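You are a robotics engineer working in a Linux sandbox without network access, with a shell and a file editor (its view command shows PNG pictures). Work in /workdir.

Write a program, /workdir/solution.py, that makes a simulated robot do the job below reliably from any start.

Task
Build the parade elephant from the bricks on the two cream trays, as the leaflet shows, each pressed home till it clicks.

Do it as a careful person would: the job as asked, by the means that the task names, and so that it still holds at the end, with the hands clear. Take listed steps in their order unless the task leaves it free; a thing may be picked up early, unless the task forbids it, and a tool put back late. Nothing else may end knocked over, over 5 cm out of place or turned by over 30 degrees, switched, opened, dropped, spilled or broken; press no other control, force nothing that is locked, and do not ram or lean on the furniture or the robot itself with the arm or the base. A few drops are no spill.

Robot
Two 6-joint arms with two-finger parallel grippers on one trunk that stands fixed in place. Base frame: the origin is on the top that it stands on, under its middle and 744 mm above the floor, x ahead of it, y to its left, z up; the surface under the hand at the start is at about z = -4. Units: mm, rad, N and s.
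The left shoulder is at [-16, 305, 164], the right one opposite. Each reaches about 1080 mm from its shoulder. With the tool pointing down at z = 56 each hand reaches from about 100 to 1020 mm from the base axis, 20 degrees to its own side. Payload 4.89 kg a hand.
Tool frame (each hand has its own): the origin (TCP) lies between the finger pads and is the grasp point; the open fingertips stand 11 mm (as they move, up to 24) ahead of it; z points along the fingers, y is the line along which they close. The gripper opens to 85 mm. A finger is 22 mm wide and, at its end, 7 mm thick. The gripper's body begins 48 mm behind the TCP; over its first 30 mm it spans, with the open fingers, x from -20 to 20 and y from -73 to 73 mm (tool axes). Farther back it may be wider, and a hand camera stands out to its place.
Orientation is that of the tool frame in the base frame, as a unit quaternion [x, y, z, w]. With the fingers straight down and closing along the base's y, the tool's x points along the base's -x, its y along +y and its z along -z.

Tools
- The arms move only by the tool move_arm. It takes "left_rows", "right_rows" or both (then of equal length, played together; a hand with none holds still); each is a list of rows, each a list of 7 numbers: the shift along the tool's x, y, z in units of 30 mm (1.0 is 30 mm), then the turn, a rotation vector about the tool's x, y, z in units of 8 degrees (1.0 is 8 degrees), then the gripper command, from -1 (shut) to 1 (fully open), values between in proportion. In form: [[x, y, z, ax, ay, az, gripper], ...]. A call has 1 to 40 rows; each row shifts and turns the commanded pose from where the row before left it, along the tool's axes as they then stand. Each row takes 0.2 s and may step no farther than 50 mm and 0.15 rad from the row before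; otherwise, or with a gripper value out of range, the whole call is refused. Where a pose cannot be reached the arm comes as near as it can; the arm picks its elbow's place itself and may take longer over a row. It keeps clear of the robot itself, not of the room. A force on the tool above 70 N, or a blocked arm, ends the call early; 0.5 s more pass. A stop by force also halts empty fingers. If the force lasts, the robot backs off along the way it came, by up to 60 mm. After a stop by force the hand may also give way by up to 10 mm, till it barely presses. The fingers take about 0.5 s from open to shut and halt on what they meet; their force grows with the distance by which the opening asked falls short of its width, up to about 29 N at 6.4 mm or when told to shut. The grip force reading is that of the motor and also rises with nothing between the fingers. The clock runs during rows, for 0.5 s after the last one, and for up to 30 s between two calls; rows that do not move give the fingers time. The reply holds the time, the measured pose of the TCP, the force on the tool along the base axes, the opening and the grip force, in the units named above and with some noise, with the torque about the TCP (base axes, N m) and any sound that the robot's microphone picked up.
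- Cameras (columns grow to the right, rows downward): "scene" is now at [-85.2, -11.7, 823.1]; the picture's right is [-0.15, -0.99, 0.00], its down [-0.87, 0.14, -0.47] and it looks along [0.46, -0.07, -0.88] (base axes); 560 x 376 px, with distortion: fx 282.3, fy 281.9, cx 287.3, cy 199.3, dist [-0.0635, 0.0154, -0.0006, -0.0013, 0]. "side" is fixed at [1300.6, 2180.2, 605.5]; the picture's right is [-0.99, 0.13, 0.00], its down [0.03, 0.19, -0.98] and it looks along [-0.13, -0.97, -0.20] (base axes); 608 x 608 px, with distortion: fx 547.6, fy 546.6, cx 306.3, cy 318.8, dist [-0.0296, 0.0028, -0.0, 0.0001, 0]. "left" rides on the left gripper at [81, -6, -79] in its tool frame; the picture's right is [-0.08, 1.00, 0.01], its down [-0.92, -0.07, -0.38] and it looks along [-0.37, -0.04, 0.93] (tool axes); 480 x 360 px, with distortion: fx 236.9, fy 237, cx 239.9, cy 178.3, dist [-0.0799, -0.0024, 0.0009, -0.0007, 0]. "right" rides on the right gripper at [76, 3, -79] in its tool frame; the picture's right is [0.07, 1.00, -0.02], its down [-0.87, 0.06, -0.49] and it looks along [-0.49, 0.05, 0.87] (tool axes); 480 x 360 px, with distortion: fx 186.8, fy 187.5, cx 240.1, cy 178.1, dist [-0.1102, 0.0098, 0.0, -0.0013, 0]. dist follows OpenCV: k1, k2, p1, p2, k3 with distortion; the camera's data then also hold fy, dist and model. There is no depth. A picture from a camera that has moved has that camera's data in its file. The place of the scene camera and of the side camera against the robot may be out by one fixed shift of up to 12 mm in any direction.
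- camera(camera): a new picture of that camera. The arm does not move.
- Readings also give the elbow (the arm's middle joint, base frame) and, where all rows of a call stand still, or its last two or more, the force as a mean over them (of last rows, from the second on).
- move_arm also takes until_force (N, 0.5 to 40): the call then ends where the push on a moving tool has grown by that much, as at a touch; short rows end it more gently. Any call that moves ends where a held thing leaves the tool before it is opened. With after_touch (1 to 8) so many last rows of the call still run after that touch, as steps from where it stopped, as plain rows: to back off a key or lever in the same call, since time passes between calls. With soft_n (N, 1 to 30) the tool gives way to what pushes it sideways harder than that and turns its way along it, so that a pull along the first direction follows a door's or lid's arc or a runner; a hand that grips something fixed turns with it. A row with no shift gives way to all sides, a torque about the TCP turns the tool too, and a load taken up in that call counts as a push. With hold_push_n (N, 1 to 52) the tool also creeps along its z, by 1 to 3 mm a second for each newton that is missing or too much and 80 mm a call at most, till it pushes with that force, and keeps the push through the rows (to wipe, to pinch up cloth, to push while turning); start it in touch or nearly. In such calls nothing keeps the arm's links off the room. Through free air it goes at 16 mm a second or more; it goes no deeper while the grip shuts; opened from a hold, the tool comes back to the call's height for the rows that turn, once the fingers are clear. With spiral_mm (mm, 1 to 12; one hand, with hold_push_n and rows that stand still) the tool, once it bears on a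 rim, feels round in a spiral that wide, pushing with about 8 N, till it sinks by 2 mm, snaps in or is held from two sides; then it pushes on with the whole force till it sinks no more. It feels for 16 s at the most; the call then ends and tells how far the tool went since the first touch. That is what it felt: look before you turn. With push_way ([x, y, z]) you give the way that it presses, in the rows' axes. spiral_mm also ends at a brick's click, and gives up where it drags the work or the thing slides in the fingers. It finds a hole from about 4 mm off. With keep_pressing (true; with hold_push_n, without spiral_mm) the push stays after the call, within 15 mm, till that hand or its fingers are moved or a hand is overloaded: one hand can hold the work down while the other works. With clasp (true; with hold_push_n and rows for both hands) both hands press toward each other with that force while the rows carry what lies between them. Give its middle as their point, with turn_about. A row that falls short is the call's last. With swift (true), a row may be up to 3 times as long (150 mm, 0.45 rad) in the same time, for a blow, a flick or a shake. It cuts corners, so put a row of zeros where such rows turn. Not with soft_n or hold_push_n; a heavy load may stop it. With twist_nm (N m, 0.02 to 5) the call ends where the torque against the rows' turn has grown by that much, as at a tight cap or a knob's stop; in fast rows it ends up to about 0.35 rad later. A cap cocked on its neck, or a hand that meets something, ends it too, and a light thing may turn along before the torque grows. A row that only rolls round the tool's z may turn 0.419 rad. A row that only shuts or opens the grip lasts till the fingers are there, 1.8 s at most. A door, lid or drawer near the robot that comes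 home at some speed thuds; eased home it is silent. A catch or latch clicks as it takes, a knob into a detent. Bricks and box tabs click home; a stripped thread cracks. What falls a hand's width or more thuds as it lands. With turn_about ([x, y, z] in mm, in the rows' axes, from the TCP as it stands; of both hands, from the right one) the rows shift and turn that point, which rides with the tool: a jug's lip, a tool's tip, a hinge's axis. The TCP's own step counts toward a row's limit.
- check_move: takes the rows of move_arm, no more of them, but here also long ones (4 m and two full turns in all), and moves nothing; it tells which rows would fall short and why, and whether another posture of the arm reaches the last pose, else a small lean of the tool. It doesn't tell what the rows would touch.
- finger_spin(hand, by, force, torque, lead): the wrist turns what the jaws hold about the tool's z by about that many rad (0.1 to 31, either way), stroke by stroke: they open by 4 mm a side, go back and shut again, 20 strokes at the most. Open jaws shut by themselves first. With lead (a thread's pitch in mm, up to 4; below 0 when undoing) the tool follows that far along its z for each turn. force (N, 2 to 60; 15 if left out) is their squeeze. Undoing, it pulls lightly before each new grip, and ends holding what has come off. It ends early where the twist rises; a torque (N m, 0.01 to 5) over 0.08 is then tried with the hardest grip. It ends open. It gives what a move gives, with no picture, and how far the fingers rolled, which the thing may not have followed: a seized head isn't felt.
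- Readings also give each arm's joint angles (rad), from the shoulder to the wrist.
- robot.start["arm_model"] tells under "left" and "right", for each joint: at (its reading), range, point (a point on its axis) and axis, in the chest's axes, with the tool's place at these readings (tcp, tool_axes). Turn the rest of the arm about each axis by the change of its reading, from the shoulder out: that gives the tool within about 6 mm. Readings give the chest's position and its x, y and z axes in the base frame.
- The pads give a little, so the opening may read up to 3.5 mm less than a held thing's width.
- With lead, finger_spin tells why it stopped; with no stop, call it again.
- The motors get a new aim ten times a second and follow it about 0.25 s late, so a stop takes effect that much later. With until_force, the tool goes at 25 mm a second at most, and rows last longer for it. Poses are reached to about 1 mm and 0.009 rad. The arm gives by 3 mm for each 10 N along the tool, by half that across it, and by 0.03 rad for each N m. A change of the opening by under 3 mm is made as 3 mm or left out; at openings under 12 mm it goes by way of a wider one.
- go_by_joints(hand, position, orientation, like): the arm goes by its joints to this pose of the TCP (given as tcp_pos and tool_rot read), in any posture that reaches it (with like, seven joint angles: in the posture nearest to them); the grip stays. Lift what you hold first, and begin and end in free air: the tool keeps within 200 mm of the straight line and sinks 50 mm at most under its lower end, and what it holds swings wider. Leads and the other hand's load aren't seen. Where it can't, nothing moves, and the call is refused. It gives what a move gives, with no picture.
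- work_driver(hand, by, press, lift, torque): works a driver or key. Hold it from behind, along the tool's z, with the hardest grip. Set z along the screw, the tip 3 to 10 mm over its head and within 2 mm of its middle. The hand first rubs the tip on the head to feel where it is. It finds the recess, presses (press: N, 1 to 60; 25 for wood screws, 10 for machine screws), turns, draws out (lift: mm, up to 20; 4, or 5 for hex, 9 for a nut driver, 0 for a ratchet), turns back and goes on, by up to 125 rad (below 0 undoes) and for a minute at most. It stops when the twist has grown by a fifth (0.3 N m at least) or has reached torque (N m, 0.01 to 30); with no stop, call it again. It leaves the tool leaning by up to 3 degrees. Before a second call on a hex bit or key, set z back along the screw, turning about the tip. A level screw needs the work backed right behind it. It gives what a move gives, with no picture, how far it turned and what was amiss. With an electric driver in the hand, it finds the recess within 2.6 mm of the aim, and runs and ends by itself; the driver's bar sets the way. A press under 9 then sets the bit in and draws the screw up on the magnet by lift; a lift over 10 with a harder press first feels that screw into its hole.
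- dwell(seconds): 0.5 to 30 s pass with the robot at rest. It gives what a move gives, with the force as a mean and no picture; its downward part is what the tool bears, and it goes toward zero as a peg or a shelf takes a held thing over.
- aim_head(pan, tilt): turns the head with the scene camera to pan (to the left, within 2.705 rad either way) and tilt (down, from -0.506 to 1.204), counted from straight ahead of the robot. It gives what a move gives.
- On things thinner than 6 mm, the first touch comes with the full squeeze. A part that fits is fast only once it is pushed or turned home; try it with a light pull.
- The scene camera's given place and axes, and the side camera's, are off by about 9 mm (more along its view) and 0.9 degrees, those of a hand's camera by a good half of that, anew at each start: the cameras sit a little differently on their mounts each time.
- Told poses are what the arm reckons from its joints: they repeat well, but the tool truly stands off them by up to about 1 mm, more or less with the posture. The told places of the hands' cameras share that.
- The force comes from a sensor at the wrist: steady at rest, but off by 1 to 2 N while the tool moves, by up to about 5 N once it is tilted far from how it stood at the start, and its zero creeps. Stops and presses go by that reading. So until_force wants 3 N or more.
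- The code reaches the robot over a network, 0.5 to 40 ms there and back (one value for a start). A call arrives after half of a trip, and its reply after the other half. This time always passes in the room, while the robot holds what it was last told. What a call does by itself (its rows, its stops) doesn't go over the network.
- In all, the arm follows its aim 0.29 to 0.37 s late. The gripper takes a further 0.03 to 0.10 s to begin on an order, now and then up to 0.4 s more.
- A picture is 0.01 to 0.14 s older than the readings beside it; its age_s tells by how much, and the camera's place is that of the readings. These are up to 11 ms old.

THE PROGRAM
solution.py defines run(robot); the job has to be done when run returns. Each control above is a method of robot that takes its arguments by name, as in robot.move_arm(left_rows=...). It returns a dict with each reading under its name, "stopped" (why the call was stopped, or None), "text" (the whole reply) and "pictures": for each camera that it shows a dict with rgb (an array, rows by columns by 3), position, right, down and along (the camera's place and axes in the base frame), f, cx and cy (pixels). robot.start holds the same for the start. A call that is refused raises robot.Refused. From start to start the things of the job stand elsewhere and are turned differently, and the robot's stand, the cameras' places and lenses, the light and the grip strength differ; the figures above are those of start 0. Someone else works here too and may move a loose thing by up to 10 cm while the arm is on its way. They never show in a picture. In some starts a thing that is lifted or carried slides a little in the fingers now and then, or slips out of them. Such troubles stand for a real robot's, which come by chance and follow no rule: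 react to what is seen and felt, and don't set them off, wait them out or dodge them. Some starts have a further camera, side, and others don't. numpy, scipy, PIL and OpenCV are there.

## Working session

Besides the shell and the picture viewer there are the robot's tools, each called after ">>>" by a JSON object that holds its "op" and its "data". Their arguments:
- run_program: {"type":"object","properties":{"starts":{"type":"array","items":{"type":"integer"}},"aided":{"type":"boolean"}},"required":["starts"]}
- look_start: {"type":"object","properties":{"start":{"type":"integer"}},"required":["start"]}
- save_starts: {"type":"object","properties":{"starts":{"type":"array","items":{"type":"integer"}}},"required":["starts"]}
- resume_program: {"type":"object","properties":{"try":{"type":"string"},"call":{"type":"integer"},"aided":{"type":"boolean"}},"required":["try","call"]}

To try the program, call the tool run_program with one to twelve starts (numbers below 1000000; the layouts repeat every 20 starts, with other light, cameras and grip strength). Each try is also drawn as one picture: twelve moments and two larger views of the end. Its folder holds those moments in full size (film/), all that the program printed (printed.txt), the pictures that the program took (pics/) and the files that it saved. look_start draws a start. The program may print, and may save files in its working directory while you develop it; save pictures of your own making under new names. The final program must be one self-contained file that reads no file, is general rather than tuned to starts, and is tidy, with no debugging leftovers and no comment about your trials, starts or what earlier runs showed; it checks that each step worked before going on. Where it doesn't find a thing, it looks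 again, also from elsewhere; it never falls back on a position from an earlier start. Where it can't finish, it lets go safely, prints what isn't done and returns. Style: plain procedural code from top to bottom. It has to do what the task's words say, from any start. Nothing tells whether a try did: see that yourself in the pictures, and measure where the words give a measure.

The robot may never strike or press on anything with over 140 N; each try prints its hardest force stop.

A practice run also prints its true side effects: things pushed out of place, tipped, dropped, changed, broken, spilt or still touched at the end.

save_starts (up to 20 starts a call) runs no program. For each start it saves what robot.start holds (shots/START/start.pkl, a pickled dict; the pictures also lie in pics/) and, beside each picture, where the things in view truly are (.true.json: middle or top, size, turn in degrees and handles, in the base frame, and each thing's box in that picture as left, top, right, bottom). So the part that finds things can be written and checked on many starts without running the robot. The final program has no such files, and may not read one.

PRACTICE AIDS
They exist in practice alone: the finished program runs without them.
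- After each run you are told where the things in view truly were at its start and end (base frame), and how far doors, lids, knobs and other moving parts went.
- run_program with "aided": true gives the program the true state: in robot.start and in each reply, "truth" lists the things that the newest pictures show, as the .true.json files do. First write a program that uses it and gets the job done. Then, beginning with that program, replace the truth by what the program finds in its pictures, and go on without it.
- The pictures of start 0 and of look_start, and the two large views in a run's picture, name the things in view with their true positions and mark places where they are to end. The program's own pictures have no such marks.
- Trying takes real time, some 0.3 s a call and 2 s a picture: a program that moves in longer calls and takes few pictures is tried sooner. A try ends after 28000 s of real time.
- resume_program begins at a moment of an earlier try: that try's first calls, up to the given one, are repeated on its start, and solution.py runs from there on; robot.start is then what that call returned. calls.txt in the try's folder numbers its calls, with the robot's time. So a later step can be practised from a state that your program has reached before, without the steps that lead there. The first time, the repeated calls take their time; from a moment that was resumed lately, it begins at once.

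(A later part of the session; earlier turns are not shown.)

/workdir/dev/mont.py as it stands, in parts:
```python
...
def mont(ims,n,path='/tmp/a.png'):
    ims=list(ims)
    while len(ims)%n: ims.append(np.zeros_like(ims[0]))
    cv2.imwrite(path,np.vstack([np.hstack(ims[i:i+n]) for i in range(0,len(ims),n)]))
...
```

View /tmp/a.png

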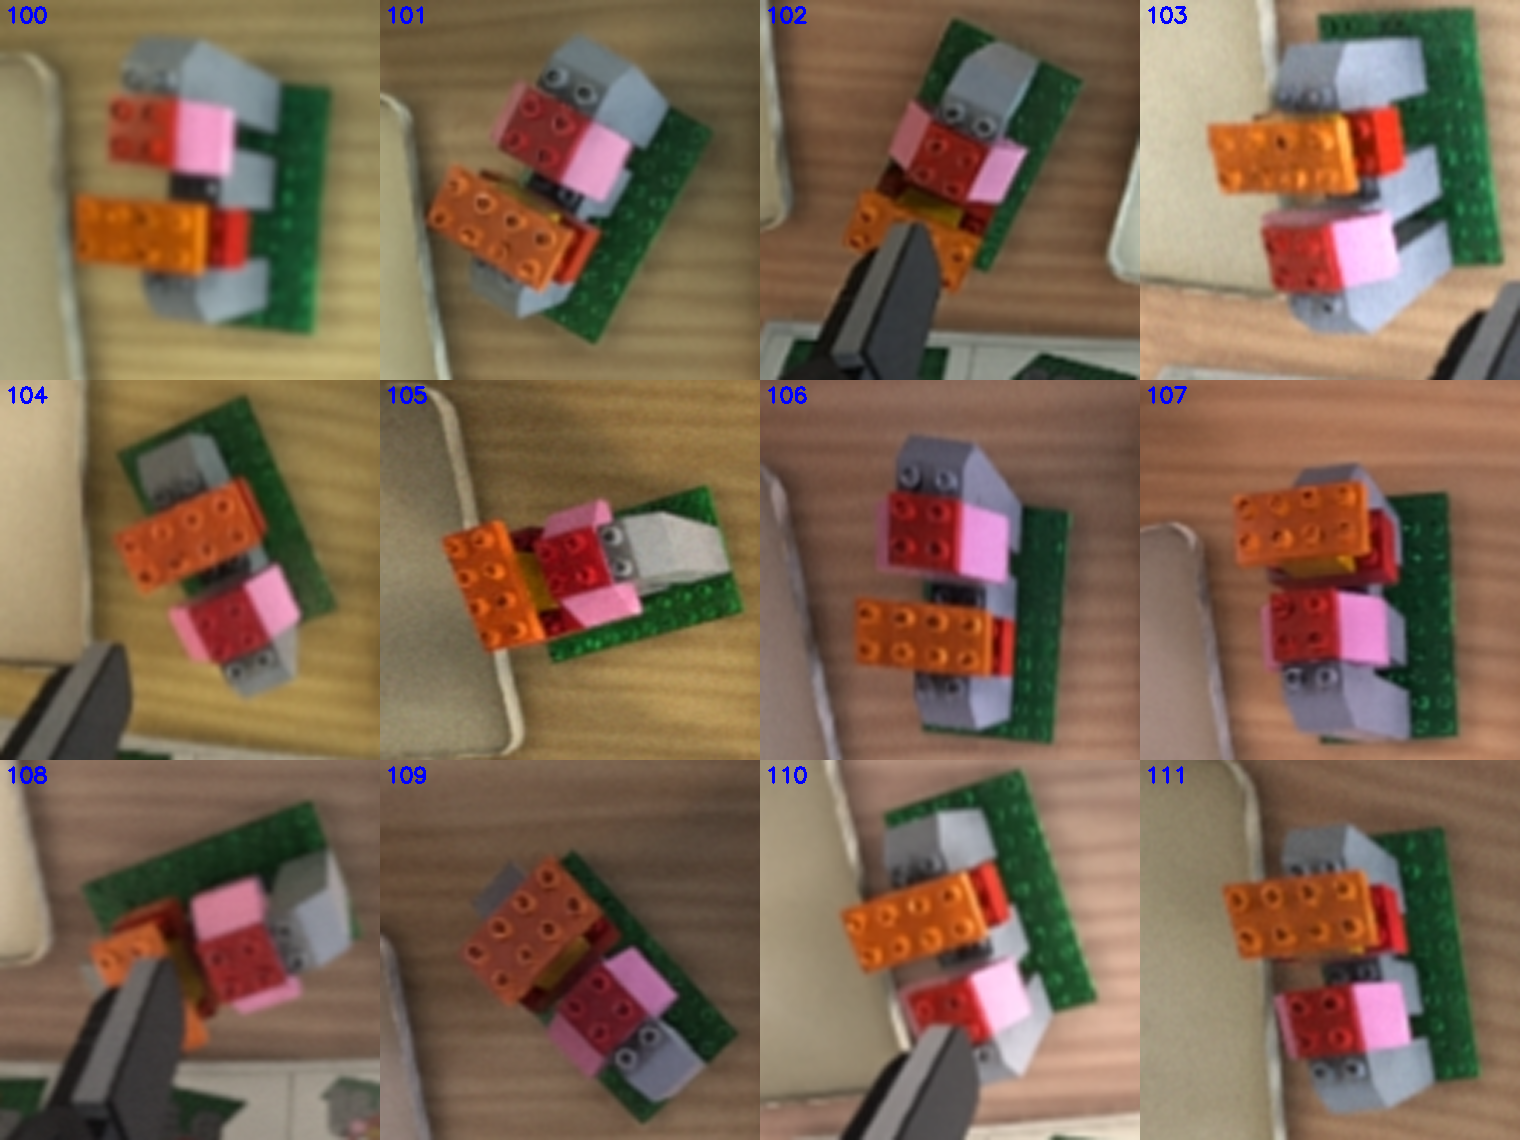

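>>> {"op": "run_program", "data": {"starts": [112,113,114,115,116,117,118,119]}}

```text
start 112: the program ran to its end; ended at 910 s after 607 calls; force stops 0; side effects: none; picture: runs/034_start112/film.png
truly, at the start (base frame, mm): green base plate middle [320.0, 84.0, 1.0], turned -81.0 degrees; grey two-by-two brick middle [305.0, 229.0, 11.0], turned 10.0 degrees; grey two-by-two brick middle [411.0, 369.0, 11.0], turned -96.0 degrees; grey two-by-two brick middle [271.0, -88.0, 11.0], turned 33.0 degrees; grey two-by-two brick middle [297.0, -166.0, 11.0], turned -177.0 degrees; grey two-by-two brick middle [389.0, -235.0, 11.0], turned -86.0 degrees; grey two-by-two brick middle [413.0, 262.0, 11.0], turned 81.0 degrees; grey two-by-six brick middle [420.0, -80.0, 11.0], turned 56.0 degrees; grey two-by-two brick middle [283.0, 416.0, 11.0], turned -124.0 degrees; red two-by-four brick middle [469.0, 422.0, 11.0], turned 80.0 degrees; grey two-by-two sloped brick middle [260.0, 369.0, 11.0], turned -4.0 degrees; grey two-by-four brick middle [479.0, -112.0, 11.0], turned 14.0 degrees; pink two-by-two sloped brick middle [480.0, 253.0, 11.0], turned -85.0 degrees; pink two-by-two sloped brick middle [479.0, -177.0, 11.0], turned 114.0 degrees; grey two-by-two sloped brick middle [338.0, -267.0, 11.0], turned -56.0 degrees; yellow two-by-two brick middle [380.0, 216.0, 11.0], turned -130.0 degrees
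truly, at the end (base frame, mm): green base plate middle [377.0, 93.0, 1.0], turned -81.0 degrees; grey two-by-two brick middle [384.0, 45.0, 33.0], turned -81.0 degrees; grey two-by-two brick middle [374.0, 108.0, 14.0], turned -171.0 degrees; grey two-by-two brick middle [367.0, 156.0, 52.0], turned 99.0 degrees; grey two-by-two brick middle [374.0, 108.0, 33.0], turned -81.0 degrees; grey two-by-two brick middle [367.0, 156.0, 14.0], turned 9.0 degrees; grey two-by-two brick middle [384.0, 45.0, 14.0], turned 9.0 degrees; grey two-by-six brick middle [379.0, 77.0, 52.0], turned 99.0 degrees; grey two-by-two brick middle [367.0, 156.0, 33.0], turned 99.0 degrees; red two-by-four brick middle [379.0, 77.0, 71.0], turned 9.0 degrees; grey two-by-two sloped brick middle [367.0, 156.0, 91.0], turned 99.0 degrees; grey two-by-four brick middle [370.0, 140.0, 71.0], turned 99.0 degrees; pink two-by-two sloped brick middle [388.0, 127.0, 90.0], turned 9.0 degrees; pink two-by-two sloped brick middle [356.0, 122.0, 90.0], turned -171.0 degrees; grey two-by-two sloped brick middle [384.0, 45.0, 71.0], turned -81.0 degrees; yellow two-by-two brick middle [379.0, 77.0, 90.0], turned 99.0 degrees
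The elephant is built.

start 113: the program ran to its end; ended at 1039 s after 659 calls; force stops 0; side effects: none; picture: runs/034_start113/film.png
truly, at the start (base frame, mm): green base plate middle [344.0, -1.0, -1.0], turned -69.0 degrees; grey two-by-two brick middle [265.0, 179.0, 9.0], turned 165.0 degrees; grey two-by-two brick middle [250.0, 318.0, 9.0], turned -135.0 degrees; grey two-by-two brick middle [184.0, -275.0, 9.0], turned 102.0 degrees; grey two-by-two brick middle [324.0, 133.0, 9.0], turned 92.0 degrees; grey two-by-two brick middle [236.0, -371.0, 9.0], turned -117.0 degrees; grey two-by-two brick middle [193.0, 335.0, 9.0], turned -16.0 degrees; grey two-by-six brick middle [317.0, -200.0, 9.0], turned 87.0 degrees; grey two-by-two brick middle [89.0, 197.0, 5.0], turned -50.0 degrees; red two-by-four brick middle [327.0, 328.0, 9.0], turned 14.0 degrees; grey two-by-two sloped brick middle [369.0, -207.0, 9.0], turned 170.0 degrees; grey two-by-four brick middle [267.0, -170.0, 9.0], turned 86.0 degrees; pink two-by-two sloped brick middle [265.0, -254.0, 9.0], turned 141.0 degrees; pink two-by-two sloped brick middle [379.0, 176.0, 9.0], turned -167.0 degrees; grey two-by-two sloped brick middle [277.0, -343.0, 9.0], turned -135.0 degrees; yellow two-by-two brick middle [392.0, 228.0, 9.0], turned 91.0 degrees
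truly, at the end (base frame, mm): green base plate middle [346.0, 0.0, -1.0], turned -68.0 degrees; grey two-by-two brick middle [340.0, 15.0, 12.0], turned 112.0 degrees; grey two-by-two brick middle [365.0, -44.0, 31.0], turned 112.0 degrees; grey two-by-two brick middle [322.0, 59.0, 31.0], turned 22.0 degrees; grey two-by-two brick middle [364.0, -44.0, 12.0], turned 112.0 degrees; grey two-by-two brick middle [322.0, 59.0, 12.0], turned 112.0 degrees; grey two-by-two brick middle [340.0, 15.0, 31.0], turned -68.0 degrees; grey two-by-six brick middle [353.0, -15.0, 50.0], turned 112.0 degrees; grey two-by-two brick middle [322.0, 59.0, 50.0], turned -158.0 degrees; red two-by-four brick middle [353.0, -15.0, 69.0], turned 22.0 degrees; grey two-by-two sloped brick middle [365.0, -44.0, 69.0], turned -68.0 degrees; grey two-by-four brick middle [328.0, 45.0, 69.0], turned 112.0 degrees; pink two-by-two sloped brick middle [349.0, 36.0, 89.0], turned 23.0 degrees; pink two-by-two sloped brick middle [320.0, 24.0, 89.0], turned -158.0 degrees; grey two-by-two sloped brick middle [322.0, 59.0, 89.0], turned 112.0 degrees; yellow two-by-two brick middle [353.0, -15.0, 89.0], turned 22.0 degrees
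The elephant is built.

start 114: the program ran to its end; ended at 1015 s after 614 calls; force stops 0; side effects: none; picture: runs/034_start114/film.png
truly, at the start (base frame, mm): green base plate middle [390.0, -33.0, 4.0], turned -122.0 degrees; grey two-by-two brick middle [268.0, -412.0, 15.0], turned 115.0 degrees; grey two-by-two brick middle [314.0, -391.0, 15.0], turned -155.0 degrees; grey two-by-two brick middle [211.0, 167.0, 15.0], turned -23.0 degrees; grey two-by-two brick middle [376.0, 277.0, 15.0], turned -94.0 degrees; grey two-by-two brick middle [352.0, 209.0, 15.0], turned 133.0 degrees; grey two-by-two brick middle [399.0, -344.0, 15.0], turned -117.0 degrees; grey two-by-six brick middle [423.0, -231.0, 15.0], turned -124.0 degrees; grey two-by-two brick middle [271.0, 292.0, 15.0], turned 136.0 degrees; red two-by-four brick middle [328.0, 326.0, 15.0], turned 145.0 degrees; grey two-by-two sloped brick middle [366.0, -213.0, 15.0], turned -171.0 degrees; grey two-by-four brick middle [309.0, -207.0, 15.0], turned 96.0 degrees; pink two-by-two sloped brick middle [320.0, 167.0, 15.0], turned -8.0 degrees; pink two-by-two sloped brick middle [233.0, -274.0, 15.0], turned -158.0 degrees; grey two-by-two sloped brick middle [255.0, 364.0, 15.0], turned -178.0 degrees; yellow two-by-two brick middle [186.0, 241.0, 15.0], turned 109.0 degrees
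truly, at the end (base frame, mm): green base plate middle [395.0, -32.0, 4.0], turned -125.0 degrees; grey two-by-two brick middle [404.0, -18.0, 36.0], turned 55.0 degrees; grey two-by-two brick middle [368.0, -71.0, 36.0], turned -125.0 degrees; grey two-by-two brick middle [432.0, 21.0, 55.0], turned 55.0 degrees; grey two-by-two brick middle [404.0, -18.0, 17.0], turned 145.0 degrees; grey two-by-two brick middle [432.0, 21.0, 17.0], turned -35.0 degrees; grey two-by-two brick middle [368.0, -71.0, 17.0], turned -35.0 degrees; grey two-by-six brick middle [386.0, -45.0, 55.0], turned -125.0 degrees; grey two-by-two brick middle [432.0, 21.0, 36.0], turned 55.0 degrees; red two-by-four brick middle [386.0, -45.0, 75.0], turned 145.0 degrees; grey two-by-two sloped brick middle [432.0, 21.0, 94.0], turned 55.0 degrees; grey two-by-four brick middle [423.0, 8.0, 75.0], turned -125.0 degrees; pink two-by-two sloped brick middle [427.0, -15.0, 94.0], turned -35.0 degrees; pink two-by-two sloped brick middle [400.0, 4.0, 94.0], turned 145.0 degrees; grey two-by-two sloped brick middle [368.0, -71.0, 75.0], turned -125.0 degrees; yellow two-by-two brick middle [386.0, -45.0, 94.0], turned -35.0 degrees
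The elephant is built.

start 115: the program ran to its end; ended at 844 s after 538 calls; force stops 0; side effects: none; picture: runs/034_start115/film.png
truly, at the start (base frame, mm): green base plate middle [386.0, -71.0, 4.0], turned -46.0 degrees; grey two-by-two brick middle [291.0, -350.0, 15.0], turned 0.0 degrees; grey two-by-two brick middle [456.0, 103.0, 15.0], turned 44.0 degrees; grey two-by-two brick middle [286.0, -244.0, 15.0], turned 74.0 degrees; grey two-by-two brick middle [449.0, 271.0, 15.0], turned -114.0 degrees; grey two-by-two brick middle [347.0, 308.0, 15.0], turned 104.0 degrees; grey two-by-two brick middle [465.0, -422.0, 15.0], turned -8.0 degrees; grey two-by-six brick middle [469.0, -287.0, 15.0], turned 147.0 degrees; grey two-by-two brick middle [155.0, 121.0, 11.0], turned -113.0 degrees; red two-by-four brick middle [362.0, -417.0, 15.0], turned -154.0 degrees; grey two-by-two sloped brick middle [394.0, 131.0, 15.0], turned -117.0 degrees; grey two-by-four brick middle [363.0, 238.0, 15.0], turned 13.0 degrees; pink two-by-two sloped brick middle [280.0, -297.0, 15.0], turned 0.0 degrees; pink two-by-two sloped brick middle [275.0, 200.0, 15.0], turned -11.0 degrees; grey two-by-two sloped brick middle [251.0, 267.0, 15.0], turned -13.0 degrees; yellow two-by-two brick middle [299.0, -440.0, 15.0], turned -95.0 degrees
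truly, at the end (base frame, mm): green base plate middle [389.0, -72.0, 4.0], turned -47.0 degrees; grey two-by-two brick middle [379.0, -61.0, 36.0], turned -47.0 degrees; grey two-by-two brick middle [379.0, -61.0, 17.0], turned -47.0 degrees; grey two-by-two brick middle [346.0, -25.0, 36.0], turned 43.0 degrees; grey two-by-two brick middle [346.0, -25.0, 17.0], turned -137.0 degrees; grey two-by-two brick middle [422.0, -107.0, 36.0], turned 43.0 degrees; grey two-by-two brick middle [422.0, -107.0, 17.0], turned -47.0 degrees; grey two-by-six brick middle [400.0, -84.0, 55.0], turned 133.0 degrees; grey two-by-two brick middle [346.0, -25.0, 55.0], turned -137.0 degrees; red two-by-four brick middle [400.0, -84.0, 75.0], turned -137.0 degrees; grey two-by-two sloped brick middle [422.0, -107.0, 75.0], turned -47.0 degrees; grey two-by-four brick middle [357.0, -37.0, 75.0], turned -47.0 degrees; pink two-by-two sloped brick middle [380.0, -38.0, 94.0], turned 43.0 degrees; pink two-by-two sloped brick middle [356.0, -60.0, 94.0], turned -137.0 degrees; grey two-by-two sloped brick middle [346.0, -25.0, 94.0], turned 133.0 degrees; yellow two-by-two brick middle [400.0, -84.0, 94.0], turned -137.0 degrees
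The elephant is built.

start 116: the program ran to its end; ended at 1013 s after 630 calls; force stops 0; side effects: none; picture: runs/034_start116/film.png
truly, at the start (base frame, mm): green base plate middle [280.0, -58.0, -4.0], turned -55.0 degrees; grey two-by-two brick middle [280.0, 120.0, 6.0], turned -94.0 degrees; grey two-by-two brick middle [365.0, 111.0, 6.0], turned 81.0 degrees; grey two-by-two brick middle [388.0, -306.0, 6.0], turned -98.0 degrees; grey two-by-two brick middle [217.0, 286.0, 6.0], turned 177.0 degrees; grey two-by-two brick middle [300.0, -437.0, 6.0], turned -125.0 degrees; grey two-by-two brick middle [364.0, -427.0, 6.0], turned -18.0 degrees; grey two-by-six brick middle [422.0, -237.0, 6.0], turned -52.0 degrees; grey two-by-two brick middle [96.0, 105.0, 2.0], turned -134.0 degrees; red two-by-four brick middle [339.0, -229.0, 6.0], turned 97.0 degrees; grey two-by-two sloped brick middle [310.0, 241.0, 6.0], turned 132.0 degrees; grey two-by-four brick middle [378.0, 232.0, 6.0], turned -124.0 degrees; pink two-by-two sloped brick middle [335.0, 312.0, 6.0], turned 96.0 degrees; pink two-by-two sloped brick middle [278.0, -254.0, 6.0], turned 137.0 degrees; grey two-by-two sloped brick middle [414.0, -423.0, 6.0], turned 91.0 degrees; yellow two-by-two brick middle [257.0, 236.0, 6.0], turned 35.0 degrees
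truly, at the end (base frame, mm): green base plate middle [279.0, -60.0, -4.0], turned -56.0 degrees; grey two-by-two brick middle [270.0, -47.0, 28.0], turned -146.0 degrees; grey two-by-two brick middle [306.0, -99.0, 28.0], turned -56.0 degrees; grey two-by-two brick middle [243.0, -7.0, 9.0], turned 35.0 degrees; grey two-by-two brick middle [243.0, -7.0, 28.0], turned 125.0 degrees; grey two-by-two brick middle [270.0, -47.0, 9.0], turned -56.0 degrees; grey two-by-two brick middle [306.0, -99.0, 9.0], turned -56.0 degrees; grey two-by-six brick middle [288.0, -73.0, 47.0], turned 124.0 degrees; grey two-by-two brick middle [243.0, -7.0, 47.0], turned -146.0 degrees; red two-by-four brick middle [288.0, -73.0, 66.0], turned -146.0 degrees; grey two-by-two sloped brick middle [243.0, -7.0, 86.0], turned 124.0 degrees; grey two-by-four brick middle [252.0, -20.0, 66.0], turned 125.0 degrees; pink two-by-two sloped brick middle [274.0, -24.0, 86.0], turned 35.0 degrees; pink two-by-two sloped brick middle [248.0, -42.0, 86.0], turned -146.0 degrees; grey two-by-two sloped brick middle [306.0, -99.0, 66.0], turned -56.0 degrees; yellow two-by-two brick middle [288.0, -73.0, 86.0], turned 35.0 degrees
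The elephant is built.

start 117: the program ran to its end; ended at 911 s after 548 calls; force stops 0; side effects: none; picture: runs/034_start117/film.png
truly, at the start (base frame, mm): green base plate middle [281.0, 21.0, -1.0], turned -104.0 degrees; grey two-by-two brick middle [411.0, 252.0, 10.0], turned 3.0 degrees; grey two-by-two brick middle [276.0, -360.0, 10.0], turned 152.0 degrees; grey two-by-two brick middle [377.0, -258.0, 10.0], turned 171.0 degrees; grey two-by-two brick middle [246.0, 391.0, 10.0], turned -160.0 degrees; grey two-by-two brick middle [266.0, -282.0, 10.0], turned -4.0 degrees; grey two-by-two brick middle [411.0, 408.0, 10.0], turned 119.0 degrees; grey two-by-six brick middle [412.0, -172.0, 10.0], turned 28.0 degrees; grey two-by-two brick middle [51.0, 168.0, 6.0], turned -6.0 degrees; red two-by-four brick middle [359.0, 319.0, 10.0], turned -83.0 degrees; grey two-by-two sloped brick middle [254.0, 237.0, 10.0], turned -148.0 degrees; grey two-by-four brick middle [384.0, -343.0, 10.0], turned 6.0 degrees; pink two-by-two sloped brick middle [282.0, 307.0, 10.0], turned -103.0 degrees; pink two-by-two sloped brick middle [244.0, -201.0, 10.0], turned 85.0 degrees; grey two-by-two sloped brick middle [306.0, -194.0, 10.0], turned 159.0 degrees; yellow two-by-two brick middle [414.0, 350.0, 10.0], turned -94.0 degrees
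truly, at the end (base frame, mm): green base plate middle [281.0, 19.0, -1.0], turned -103.0 degrees; grey two-by-two brick middle [284.0, 35.0, 12.0], turned -103.0 degrees; grey two-by-two brick middle [270.0, -27.0, 31.0], turned 167.0 degrees; grey two-by-two brick middle [295.0, 82.0, 12.0], turned -103.0 degrees; grey two-by-two brick middle [295.0, 82.0, 31.0], turned -13.0 degrees; grey two-by-two brick middle [284.0, 35.0, 31.0], turned 77.0 degrees; grey two-by-two brick middle [270.0, -27.0, 12.0], turned -13.0 degrees; grey two-by-six brick middle [277.0, 4.0, 50.0], turned 77.0 degrees; red two-by-four brick middle [277.0, 4.0, 70.0], turned -13.0 degrees; grey two-by-two sloped brick middle [296.0, 82.0, 89.0], turned 77.0 degrees; grey two-by-four brick middle [292.0, 66.0, 70.0], turned 77.0 degrees; pink two-by-two sloped brick middle [304.0, 47.0, 89.0], turned -13.0 degrees; pink two-by-two sloped brick middle [273.0, 54.0, 89.0], turned 167.0 degrees; grey two-by-two sloped brick middle [270.0, -27.0, 70.0], turned -103.0 degrees; yellow two-by-two brick middle [277.0, 4.0, 89.0], turned 167.0 degrees; orange two-by-four building plate middle [277.0, 4.0, 102.0], turned -13.0 degrees
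The elephant is built.

start 118: the program ran to its end; ended at 1049 s after 831 calls; force stops 0; side effects: none; picture: runs/034_start118/film.png
truly, at the start (base frame, mm): green base plate middle [270.0, -9.0, 3.0], turned 139.0 degrees; grey two-by-two brick middle [315.0, 147.0, 13.0], turned -158.0 degrees; grey two-by-two brick middle [198.0, -197.0, 13.0], turned 85.0 degrees; grey two-by-two brick middle [283.0, -398.0, 13.0], turned 154.0 degrees; grey two-by-two brick middle [230.0, 160.0, 13.0], turned -16.0 degrees; grey two-by-two brick middle [176.0, -381.0, 13.0], turned -41.0 degrees; grey two-by-two brick middle [388.0, -177.0, 13.0], turned -10.0 degrees; grey two-by-six brick middle [306.0, -198.0, 13.0], turned 86.0 degrees; grey two-by-two brick middle [54.0, 166.0, 9.0], turned 24.0 degrees; red two-by-four brick middle [341.0, 355.0, 13.0], turned 78.0 degrees; grey two-by-two sloped brick middle [394.0, 321.0, 13.0], turned 26.0 degrees; grey two-by-four brick middle [357.0, -337.0, 13.0], turned 21.0 degrees; pink two-by-two sloped brick middle [240.0, 297.0, 13.0], turned -72.0 degrees; pink two-by-two sloped brick middle [399.0, 146.0, 13.0], turned -138.0 degrees; grey two-by-two sloped brick middle [178.0, -284.0, 13.0], turned 150.0 degrees; yellow two-by-two brick middle [260.0, 360.0, 13.0], turned -99.0 degrees
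truly, at the end (base frame, mm): green base plate middle [271.0, -8.0, 3.0], turned 140.0 degrees; grey two-by-two brick middle [259.0, 2.0, 16.0], turned -130.0 degrees; grey two-by-two brick middle [259.0, 2.0, 35.0], turned 50.0 degrees; grey two-by-two brick middle [222.0, 33.0, 16.0], turned -130.0 degrees; grey two-by-two brick middle [308.0, -39.0, 35.0], turned -40.0 degrees; grey two-by-two brick middle [222.0, 33.0, 35.0], turned 50.0 degrees; grey two-by-two brick middle [308.0, -39.0, 16.0], turned -130.0 degrees; grey two-by-six brick middle [284.0, -19.0, 54.0], turned -40.0 degrees; grey two-by-two brick middle [222.0, 33.0, 54.0], turned -40.0 degrees; red two-by-four brick middle [284.0, -18.0, 73.0], turned -130.0 degrees; grey two-by-two sloped brick middle [308.0, -39.0, 73.0], turned -40.0 degrees; grey two-by-four brick middle [235.0, 23.0, 73.0], turned 140.0 degrees; pink two-by-two sloped brick middle [237.0, 0.0, 92.0], turned -130.0 degrees; pink two-by-two sloped brick middle [257.0, 25.0, 92.0], turned 50.0 degrees; grey two-by-two sloped brick middle [223.0, 33.0, 92.0], turned 140.0 degrees; yellow two-by-two brick middle [284.0, -18.0, 92.0], turned -130.0 degrees
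The elephant is built.

start 119: the program ran to its end; ended at 1303 s after 876 calls; force stops 0; side effects: none; picture: runs/034_start119/film.png
truly, at the start (base frame, mm): green base plate middle [285.0, -109.0, 4.0], turned 78.0 degrees; grey two-by-two brick middle [267.0, -466.0, 15.0], turned -147.0 degrees; grey two-by-two brick middle [481.0, 129.0, 15.0], turned -112.0 degrees; grey two-by-two brick middle [374.0, 43.0, 15.0], turned -26.0 degrees; grey two-by-two brick middle [401.0, -337.0, 15.0], turned -98.0 degrees; grey two-by-two brick middle [264.0, 243.0, 15.0], turned -104.0 degrees; grey two-by-six brick middle [341.0, -316.0, 15.0], turned 96.0 degrees; grey two-by-two brick middle [100.0, 104.0, 11.0], turned 50.0 degrees; red two-by-four brick middle [263.0, -311.0, 15.0], turned -120.0 degrees; grey two-by-two sloped brick middle [345.0, 99.0, 15.0], turned 42.0 degrees; grey two-by-four brick middle [459.0, 222.0, 15.0], turned 62.0 degrees; pink two-by-two sloped brick middle [330.0, 195.0, 15.0], turned 24.0 degrees; pink two-by-two sloped brick middle [342.0, -439.0, 15.0], turned 91.0 degrees; grey two-by-two sloped brick middle [192.0, -418.0, 15.0], turned -150.0 degrees; yellow two-by-two brick middle [460.0, 65.0, 15.0], turned -66.0 degrees; orange two-by-four building plate middle [405.0, -262.0, 8.0], turned 175.0 degrees
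truly, at the end (base frame, mm): green base plate middle [286.0, -109.0, 4.0], turned 78.0 degrees; grey two-by-two brick middle [405.0, -412.0, 38.0], turned -180.0 degrees; grey two-by-two brick middle [276.0, -156.0, 17.0], turned 168.0 degrees; grey two-by-two brick middle [276.0, -156.0, 36.0], turned 78.0 degrees; grey two-by-two brick middle [289.0, -94.0, 17.0], turned -102.0 degrees; grey two-by-two brick middle [392.0, -418.0, 15.0], turned -105.0 degrees; grey two-by-two brick middle [299.0, -47.0, 17.0], turned 168.0 degrees; grey two-by-six brick middle [341.0, -316.0, 15.0], turned 96.0 degrees; grey two-by-two brick middle [289.0, -94.0, 36.0], turned -12.0 degrees; red two-by-four brick middle [263.0, -311.0, 15.0], turned -120.0 degrees; grey two-by-two sloped brick middle [345.0, 99.0, 15.0], turned 42.0 degrees; grey two-by-four brick middle [459.0, 222.0, 15.0], turned 62.0 degrees; pink two-by-two sloped brick middle [330.0, 195.0, 15.0], turned 24.0 degrees; pink two-by-two sloped brick middle [342.0, -439.0, 15.0], turned 91.0 degrees; grey two-by-two sloped brick middle [192.0, -418.0, 15.0], turned -150.0 degrees; yellow two-by-two brick middle [460.0, 65.0, 15.0], turned -66.0 degrees
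Stopped: no grey 2x2 could be taken.  Not done: grey 2x2 (step 3), grey 2x2 (step 4), grey 2x6 (step 4), red 2x4 (step 5), grey 2x4 (step 6), grey slope (step 6), pink slope (step 7), pink slope (step 7), yellow 2x2 (step 8), grey slope (step 8), orange plate (step 9), red plate (step 9).
```

```bash
cd /workdir && md5sum solution.py; ls runs/034_start119/pics/*.png | sed 's/.*\///' | sort -n | tr '\n' ' '; cat dev/mont.py; cat dev/mk.sh; tail -3 runs/034_start119/calls.txt
```

```text
7511eaa124c6aadcaef05f0c006d6c85  solution.py
000_left.png 000_right.png 000_scene.png 000_side.png 008_left.png 012_left.png 016_left.png 020_left.png 024_left.png 027_left.png 034_left.png 041_right.png 045_right.png 049_right.png 053_right.png 057_right.png 060_right.png 067_right.png 071_right.png 075_right.png 078_right.png 081_right.png 085_right.png 091_left.png 095_left.png 098_left.png 101_left.png 105_left.png 109_left.png 112_left.png 121_left.png 127_left.png 130_left.png 134_left.png 145_right.png 148_right.png 155_left.png 158_left.png 166_left.png 172_left.png 182_right.png 186_right.png 199_right.png 202_right.png 206_right.png 209_right.png 212_right.png 215_right.png 218_right.png 224_left.png 227_left.png 230_left.png 233_left.png 237_left.png 242_right.png 245_right.png 251_left.png 254_left.png 262_left.png 267_left.png 279_right.png 284_right.png 287_right.png 300_right.png 304_right.png 311_right.png 316_right.png 326_left.png 329_left.png 337_left.png 342_left.png 352_right.png 355_right.png 358_right.png 361_right.png 364_right.png 369_left.png 372_left.png 375_left.png 379_left.png 382_left.png 387_right.png 404_right.png 407_right.png 410_right.png 413_right.png 417_right.png 422_left.png 425_left.png 428_left.png 431_left.png 434_left.png 439_right.png 443_right.png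 448_left.png 454_right.png 463_right.png 466_right.png 469_right.png 472_right.png 475_right.png 478_right.png 484_left.png 487_left.png 490_left.png 493_left.png 496_left.png 503_right.png 507_right.png 511_right.png 514_right.png 517_right.png 520_right.png 523_right.png 526_right.png 531_left.png 534_left.png 538_left.png 541_left.png 544_left.png 549_right.png 552_right.png 555_right.png 559_right.png 562_right.png 565_right.png 568_right.png 573_left.png 576_left.png 579_left.png 582_left.png 585_left.png 590_right.png 594_right.png 597_right.png 600_right.png 603_right.png 606_right.png 609_right.png 614_left.png 617_left.png 620_left.png 623_left.png 626_left.png 632_right.png 635_right.png 640_left.png 647_right.png 650_right.png 653_right.png 657_right.png 660_right.png 663_right.png 668_left.png 671_left.png 674_left.png 677_left.png 680_left.png 685_right.png 688_right.png 692_right.png 695_right.png 698_right.png 701_right.png 704_right.png 709_left.png 712_left.png 715_left.png 718_left.png 721_left.png 726_right.png 729_right.png 735_left.png 738_left.png 745_right.png 752_right.png 755_right.png 758_right.png 761_right.png 764_right.png 768_right.png 773_left.png 776_left.png 779_left.png 782_left.png 785_left.png 790_right.png 793_right.png 796_right.png 799_right.png 802_right.png 805_right.png 809_right.png 814_left.png 817_left.png 820_left.png 823_left.png 826_left.png 831_right.png 834_right.png 837_right.png 840_right.png 843_right.png 846_right.png 849_right.png 855_left.png 858_left.png 861_left.png 864_left.png 867_left.png 872_right.png 875_right.png 878_right.png 881_right.png 887_right.png 890_right.png 893_right.png 896_right.png 899_right.png 904_left.png 907_left.png 910_left.png 913_left.png 916_left.png 921_right.png 924_right.png 929_left.png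 937_right.png import sys,pickle,cv2,numpy as np
def mont(ims,n,path='/tmp/a.png'):
    ims=list(ims)
    while len(ims)%n: ims.append(np.zeros_like(ims[0]))
    cv2.imwrite(path,np.vstack([np.hstack(ims[i:i+n]) for i in range(0,len(ims),n)]))
if __name__=='__main__':
    L=pickle.load(open(sys.argv[1]+'/log.pkl','rb'))
    idx=eval(sys.argv[3]) if len(sys.argv)>3 else range(len(L))
    ims=[]
    for i in idx:
        r=L[i]; im=r['pictures'][r['cam']]['rgb'][::-1,::-1,::-1].copy()
        cv2.putText(im,f"{i} {r['tag']}",(5,15),0,0.5,(0,255,255),1); ims.append(im)
    mont(ims,int(sys.argv[2]))
#!/bin/sh
# mk.sh [RUN CALL]: debug build; with arguments, resumes from the state kept at that call
cd /workdir; cat dev/p1_model.py dev/p2_find.py dev/p3_move.py dev/p4_job.py dev/dbg.py > solution.py
[ -n "$1" ] && python3 -c "import pickle;print('RESUME =',($2,pickle.load(open('$1/states.pkl','rb'))[$2],${3:-0}))" >> solution.py
python3 -c "import solution"
874 1299.5 s camera
875 1300.0 s check_move
876 1303.3 s move_arm
```

View /workdir/runs/034_start119/film.png

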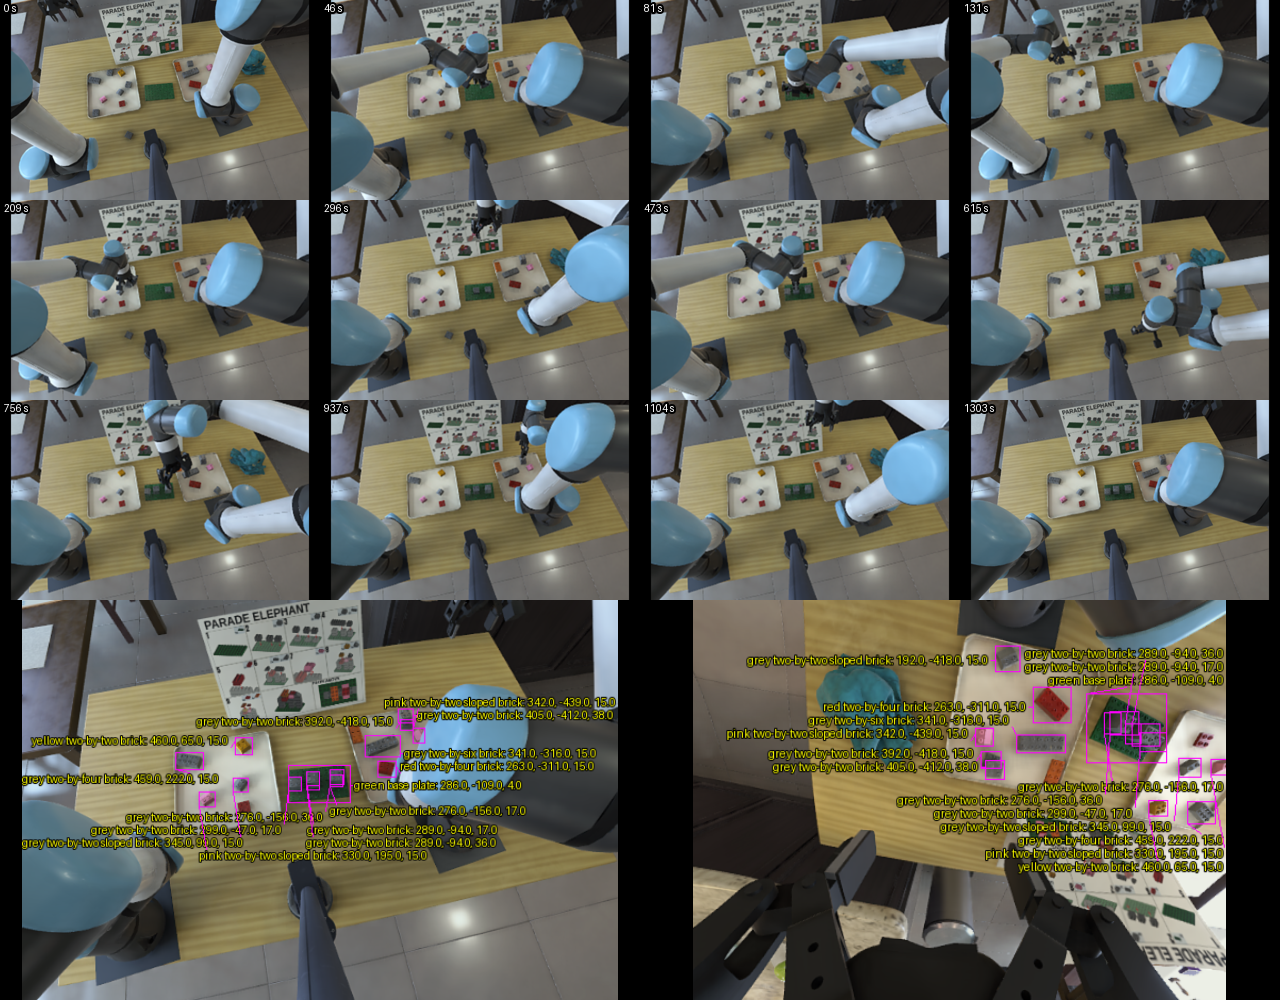

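```bash
cd /workdir && rm -f /tmp/a.png && cat > dev/pm.py <<'E'
import sys,glob,cv2
from mont import mont
ims=[]
for n in eval(sys.argv[3]):
    f=glob.glob(f'{sys.argv[1]}/pics/{n:03d}_*.png')[0]; im=cv2.imread(f)[::-1,::-1].copy()
    cv2.putText(im,f.split('/')[-1],(5,15),0,0.5,(0,255,255),1); ims.append(im)
mont(ims,int(sys.argv[2]))
E
python3 dev/pm.py runs/034_start119 3 "[81,145,148,182,186,199,202,215,242,245,279,284]"; sed -n 170,200p runs/034_start119/calls.txt | tr '\n' ';'
```

```text
170 283.4 s move_arm;171 283.4 s camera;172 283.5 s check_move;173 286.0 s move_arm;174 286.0 s camera;175 286.0 s check_move;176 288.3 s move_arm;177 288.3 s camera;178 288.4 s check_move;179 290.6 s move_arm;180 290.6 s camera;181 290.7 s check_move;182 293.0 s move_arm;183 293.0 s camera;184 295.6 s check_move;185 298.7 s move_arm;186 298.7 s check_move;187 302.2 s move_arm;188 302.2 s camera;189 302.2 s check_move;190 304.7 s move_arm;191 304.7 s camera;192 304.8 s check_move;193 307.1 s move_arm;194 307.1 s camera;195 307.1 s check_move;196 309.4 s move_arm;197 309.4 s camera;198 309.5 s check_move;199 311.8 s move_arm;200 311.8 s camera;
```

View /tmp/a.png

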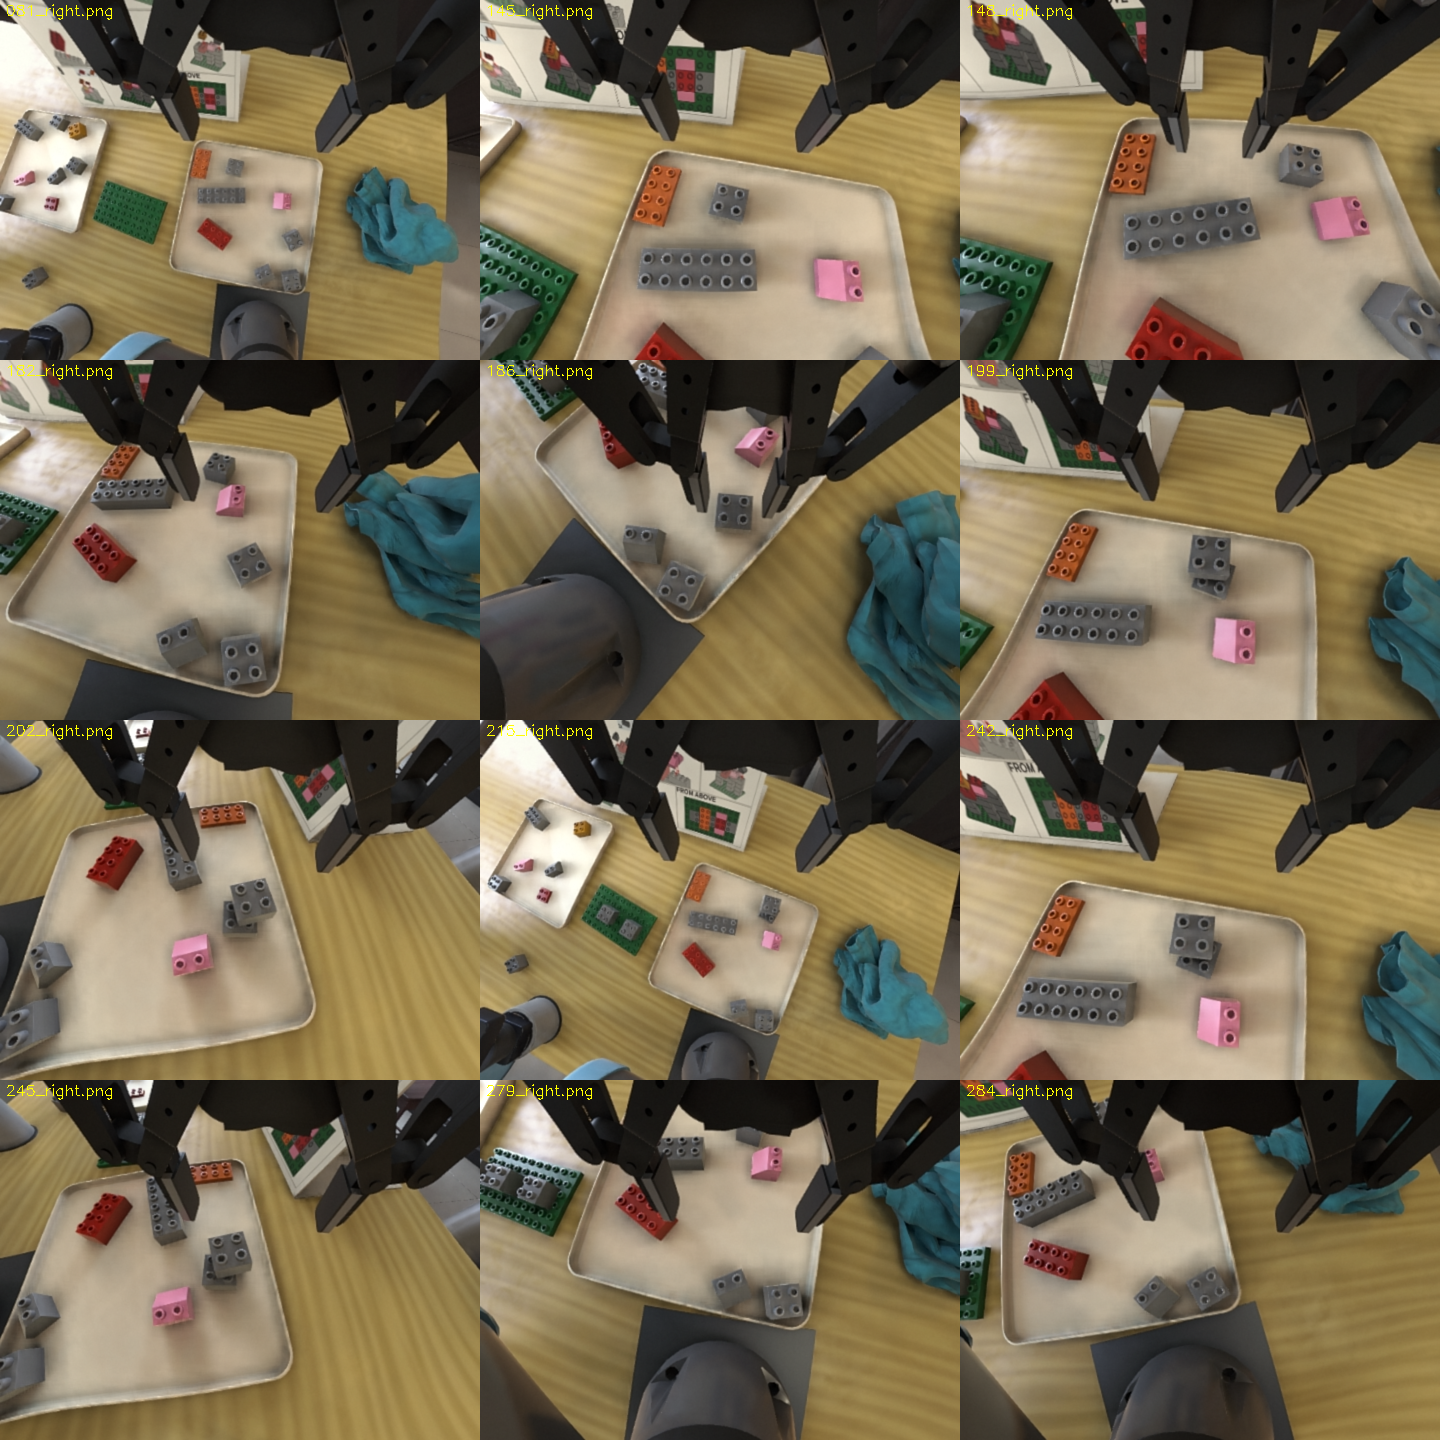

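```bash
cd /workdir; md5sum solution.py; diff -rq dev dev_bak33; awk '/^def inspect/,/^# -----/' dev/p4_job.py; awk '/^def set_down/,/^def put_by/' dev/p4_job.py; awk '/^def fetch/,/^# -----/' dev/p4_job.py; cat dev/hook_drop2.py
```

```text
7511eaa124c6aadcaef05f0c006d6c85  solution.py
Files dev/NOTES.md and dev_bak33/NOTES.md differ
Only in dev: pm.py
def inspect(scene, arm, part):
    """Looks at a part and its neighbours from close by; if need be, from two sides.  Tells whether it is there."""
    spot = middle_of(part['kind'], part['pose'])[:2]
    arm['opening'] = OPEN
    outward = np.degrees(np.arctan2(*(spot - arm['base'])[::-1]))
    least = ALIKE - 0.04 * min(2, sum(norm(spot - other) < 20 for other in scene['false spots']))
    views = []
    outlooks = [(0, 35, 85, 0), (outward, 55, 80, 15), (outward, 80, 95, 30), (outward, 100, 110, 40),
                (70, 20, 85, 0), (-70, 20, 85, 0), (outward + 40, 50, 95, 30), (outward - 40, 50, 95, 30)]
    for yaw, beyond, height, tilt in outlooks:
        over = hand_pose(apply(frame((*spot, scene['table']), (0, 0, yaw)), (beyond, 0, height)), yaw, tilt)
        if norm(over[:2, 3] - scene['plate'][:2, 3]) < 170:
            over[2, 3] = max(over[2, 3], safe_height(scene) - 10, floor_at(scene, spot) + 65)
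        same_side = any(abs(wrap(heading(view['tool']) - yaw)) < 35 for view in views)
        if len(views) == 2 or same_side or not go(scene, arm, over):
            continue
        views.append(look(arm))
        for other in scene['loose']:
            middle = middle_of(other['kind'], other['pose'])[:2]
            near = norm(middle - spot) < 80 and studs_in_view(views[-1], [(other['kind'], other['pose'])]).all()
            if other is part or (near and not other['likeness']):
                found = identify(views if other is part else views[-1:], look_alikes(other['kind']),
                                 (*middle, floor_at(scene, middle)))
                if other is part and len(views) == 2: say('FALLEN', found['kind'], middle_of(found['kind'], found['pose']), found['pose'][:3, 2], found['likeness'])
                say('inspect' if other is part else '  beside', found['kind'], six(found['pose'])[[0, 1, 5]], found['likeness'])
                there = found['likeness'] > least and stands_apart(scene, found, other)
                other.update(found if there else {'likeness': 0.0})
        tag('inspect', part=dict(part))
        if part['likeness'] > 0.7 and part['tries'] < 2:
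            break
    return part['likeness'] > 0


# ---------------------------------------------------------------- taking parts
def set_down(scene, arm, taker, lean):
    """Puts the held part down on a free spot of the taker's tray.  Tells whether the hand is empty."""
    kind, tray = arm['load']['kind'], scene['trays'][taker['name']]
    lying = lean @ arm['load']['pose']
    hand = apply(lean, np.vstack(hand_solids(arm['load']['width'])))
    lowest = np.vstack([apply(lying, with_studs(kind)), hand])[:, 2].min()
    lean = frame((*-middle_of(kind, lying)[:2], -lowest)) @ lean
    points, cells = obstacles(scene), GRID[::8, ::8]
    spots = cells[(tray_depth(tray, cells) > 25) & (norm(cells - taker['base'], axis=-1) > 275)]
    spots = sorted(spots, key=lambda spot: -norm(points[:, :2] - spot, axis=1).min())
    options = []
    for spot, yaw in itertools.product(spots[:25], range(-100, 101, 20)):
        tool = frame((*spot, floor_at(scene, spot)), (0, 0, yaw)) @ lean
        part = {'kind': kind, 'pose': tool @ arm['load']['pose'], 'likeness': ALIKE, 'tries': -1}
        room = min(room_round([planes_of(with_studs(kind))], part['pose'], points),
                   room_round(hand_planes(42), as_it_lies(part)[0] @ hand_pose((0, 0, 24), 0), points),
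                   room_round(hand_planes(arm['load']['width'] + 8), tool, points))
        # a slope that lies crosswise to the robot can be taken again from either end
        lengthwise = abs(part['pose'][0, 0]) * KINDS[kind][4]
        if leans_safely(arm, tool) and room > 0:
            options.append((abs(yaw) / 30 + 8 * lengthwise - min(room, 15), tool, part))
    for cost, tool, part in sorted(options, key=lambda option: option[0])[:60]:
        arrived = follow(arm, route(arm, raised(tool, 20), safe_height(scene) + 10, [tool]))
        if not still_held(arm):
            return True
        if arrived:
            say('set down', six(tool), cost, np.degrees(np.arccos(lying[2, 2].clip(-1, 1))), np.degrees(np.arccos(-tool[2, 2].clip(-1, 1))))
            press(arm, 26, 3.5, 1.5)
            say('   at', six(inv(tool) @ arm['tool']))
            scene['loose'].append(part)
            let_go(arm)
            return True
    return False


def put_by(scene, arm, taker):
def fetch(scene, kind):
    """Gets a part of this kind into a hand, held so that it can be built in, and gives that arm."""
    def effort(part):
        on_plate = norm((part['pose'] - scene['plate'])[:2, 3]) < 100
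        return part['tries'] - 2 * on_plate - (part['likeness'] > 0) / 2 - part['pose'][0, 3] / 2000

    for _ in range(30):
        parts = [part for part in scene['loose']
                 if kind in ([part['kind']] if part['likeness'] else look_alikes(part['kind']))]
        if not parts:
            survey(scene)
            continue
        part = min(parts, key=effort)
        part['tries'] += 1
        spot = middle_of(part['kind'], part['pose'])[:2]
        arms = sorted(scene['arms'], key=lambda arm: -tray_depth(scene['trays'][arm['name']], spot))
        arm = arms[part['tries'] % 5 == 4]
        take_turn(scene, arm)
        if part['tries'] % 5 == 3:
            survey(scene)
        elif part['tries'] % 7 == 6 or not inspect(scene, arm, part):
            scene['false spots'].append(spot)
            survey(scene)
        elif part['kind'] == kind or part['pose'][2, 2] < UPRIGHT:
            grasp = take(scene, arm, part)
            if grasp is None:
                make_room(scene, arm, part)
            elif arm['load'] and grasp['direct']:
                return arm
            elif arm['load']:
                put_by(scene, arm, arm)
    raise RuntimeError(f'no {kind} could be taken')


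# ---------------------------------------------------------------- building

def before(scene):
    rng = np.random.default_rng(int(abs(scene['plate'][0, 3]) * 100))
    kinds = ['yellow 2x2', 'pink slope'] + list(rng.permutation(['grey 2x6', 'red plate', 'red 2x4', 'orange plate', 'grey 2x4']))[:2]
    for kind in kinds:
        kind = str(kind)
        try:
            say('=====', 0, 'drop', kind); keep(scene)
            dropped = []
            for _ in range(1 + (kind == 'pink slope')):
                arm = fetch(scene, kind)
                tray = scene['trays'][arm['name']]; points, cells = obstacles(scene), GRID[::8, ::8]
                spots = cells[(tray_depth(tray, cells) > 45) & (norm(cells - arm['base'], axis=-1) > 275)]
                spot = max(spots, key=lambda spot: norm(points[:, :2] - spot, axis=1).min())
                go(scene, arm, hand_pose((*spot, rng.uniform(90, 150)), rng.uniform(-50, 50), rng.uniform(35, 60)))
                set_grip(arm, 85); arm['load'] = None
                scene['loose'].append({'kind': kind, 'pose': frame((*spot, floor_at(scene, spot))), 'likeness': 0.0, 'tries': 9})
                dropped.append(scene['loose'][-1])
                say('DROPPED', kind, spot)
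            say('=====', 0, 'get', kind); keep(scene)
            for d in dropped: d['tries'] = 0
            if not inspect(scene, arm, dropped[-1]): survey(scene)
            arm = fetch(scene, kind)
            say('GOT', kind)
            put_by(scene, arm, arm)
        except RuntimeError as e:
            say('FAILED', e)
    raise RuntimeError('test over')
```

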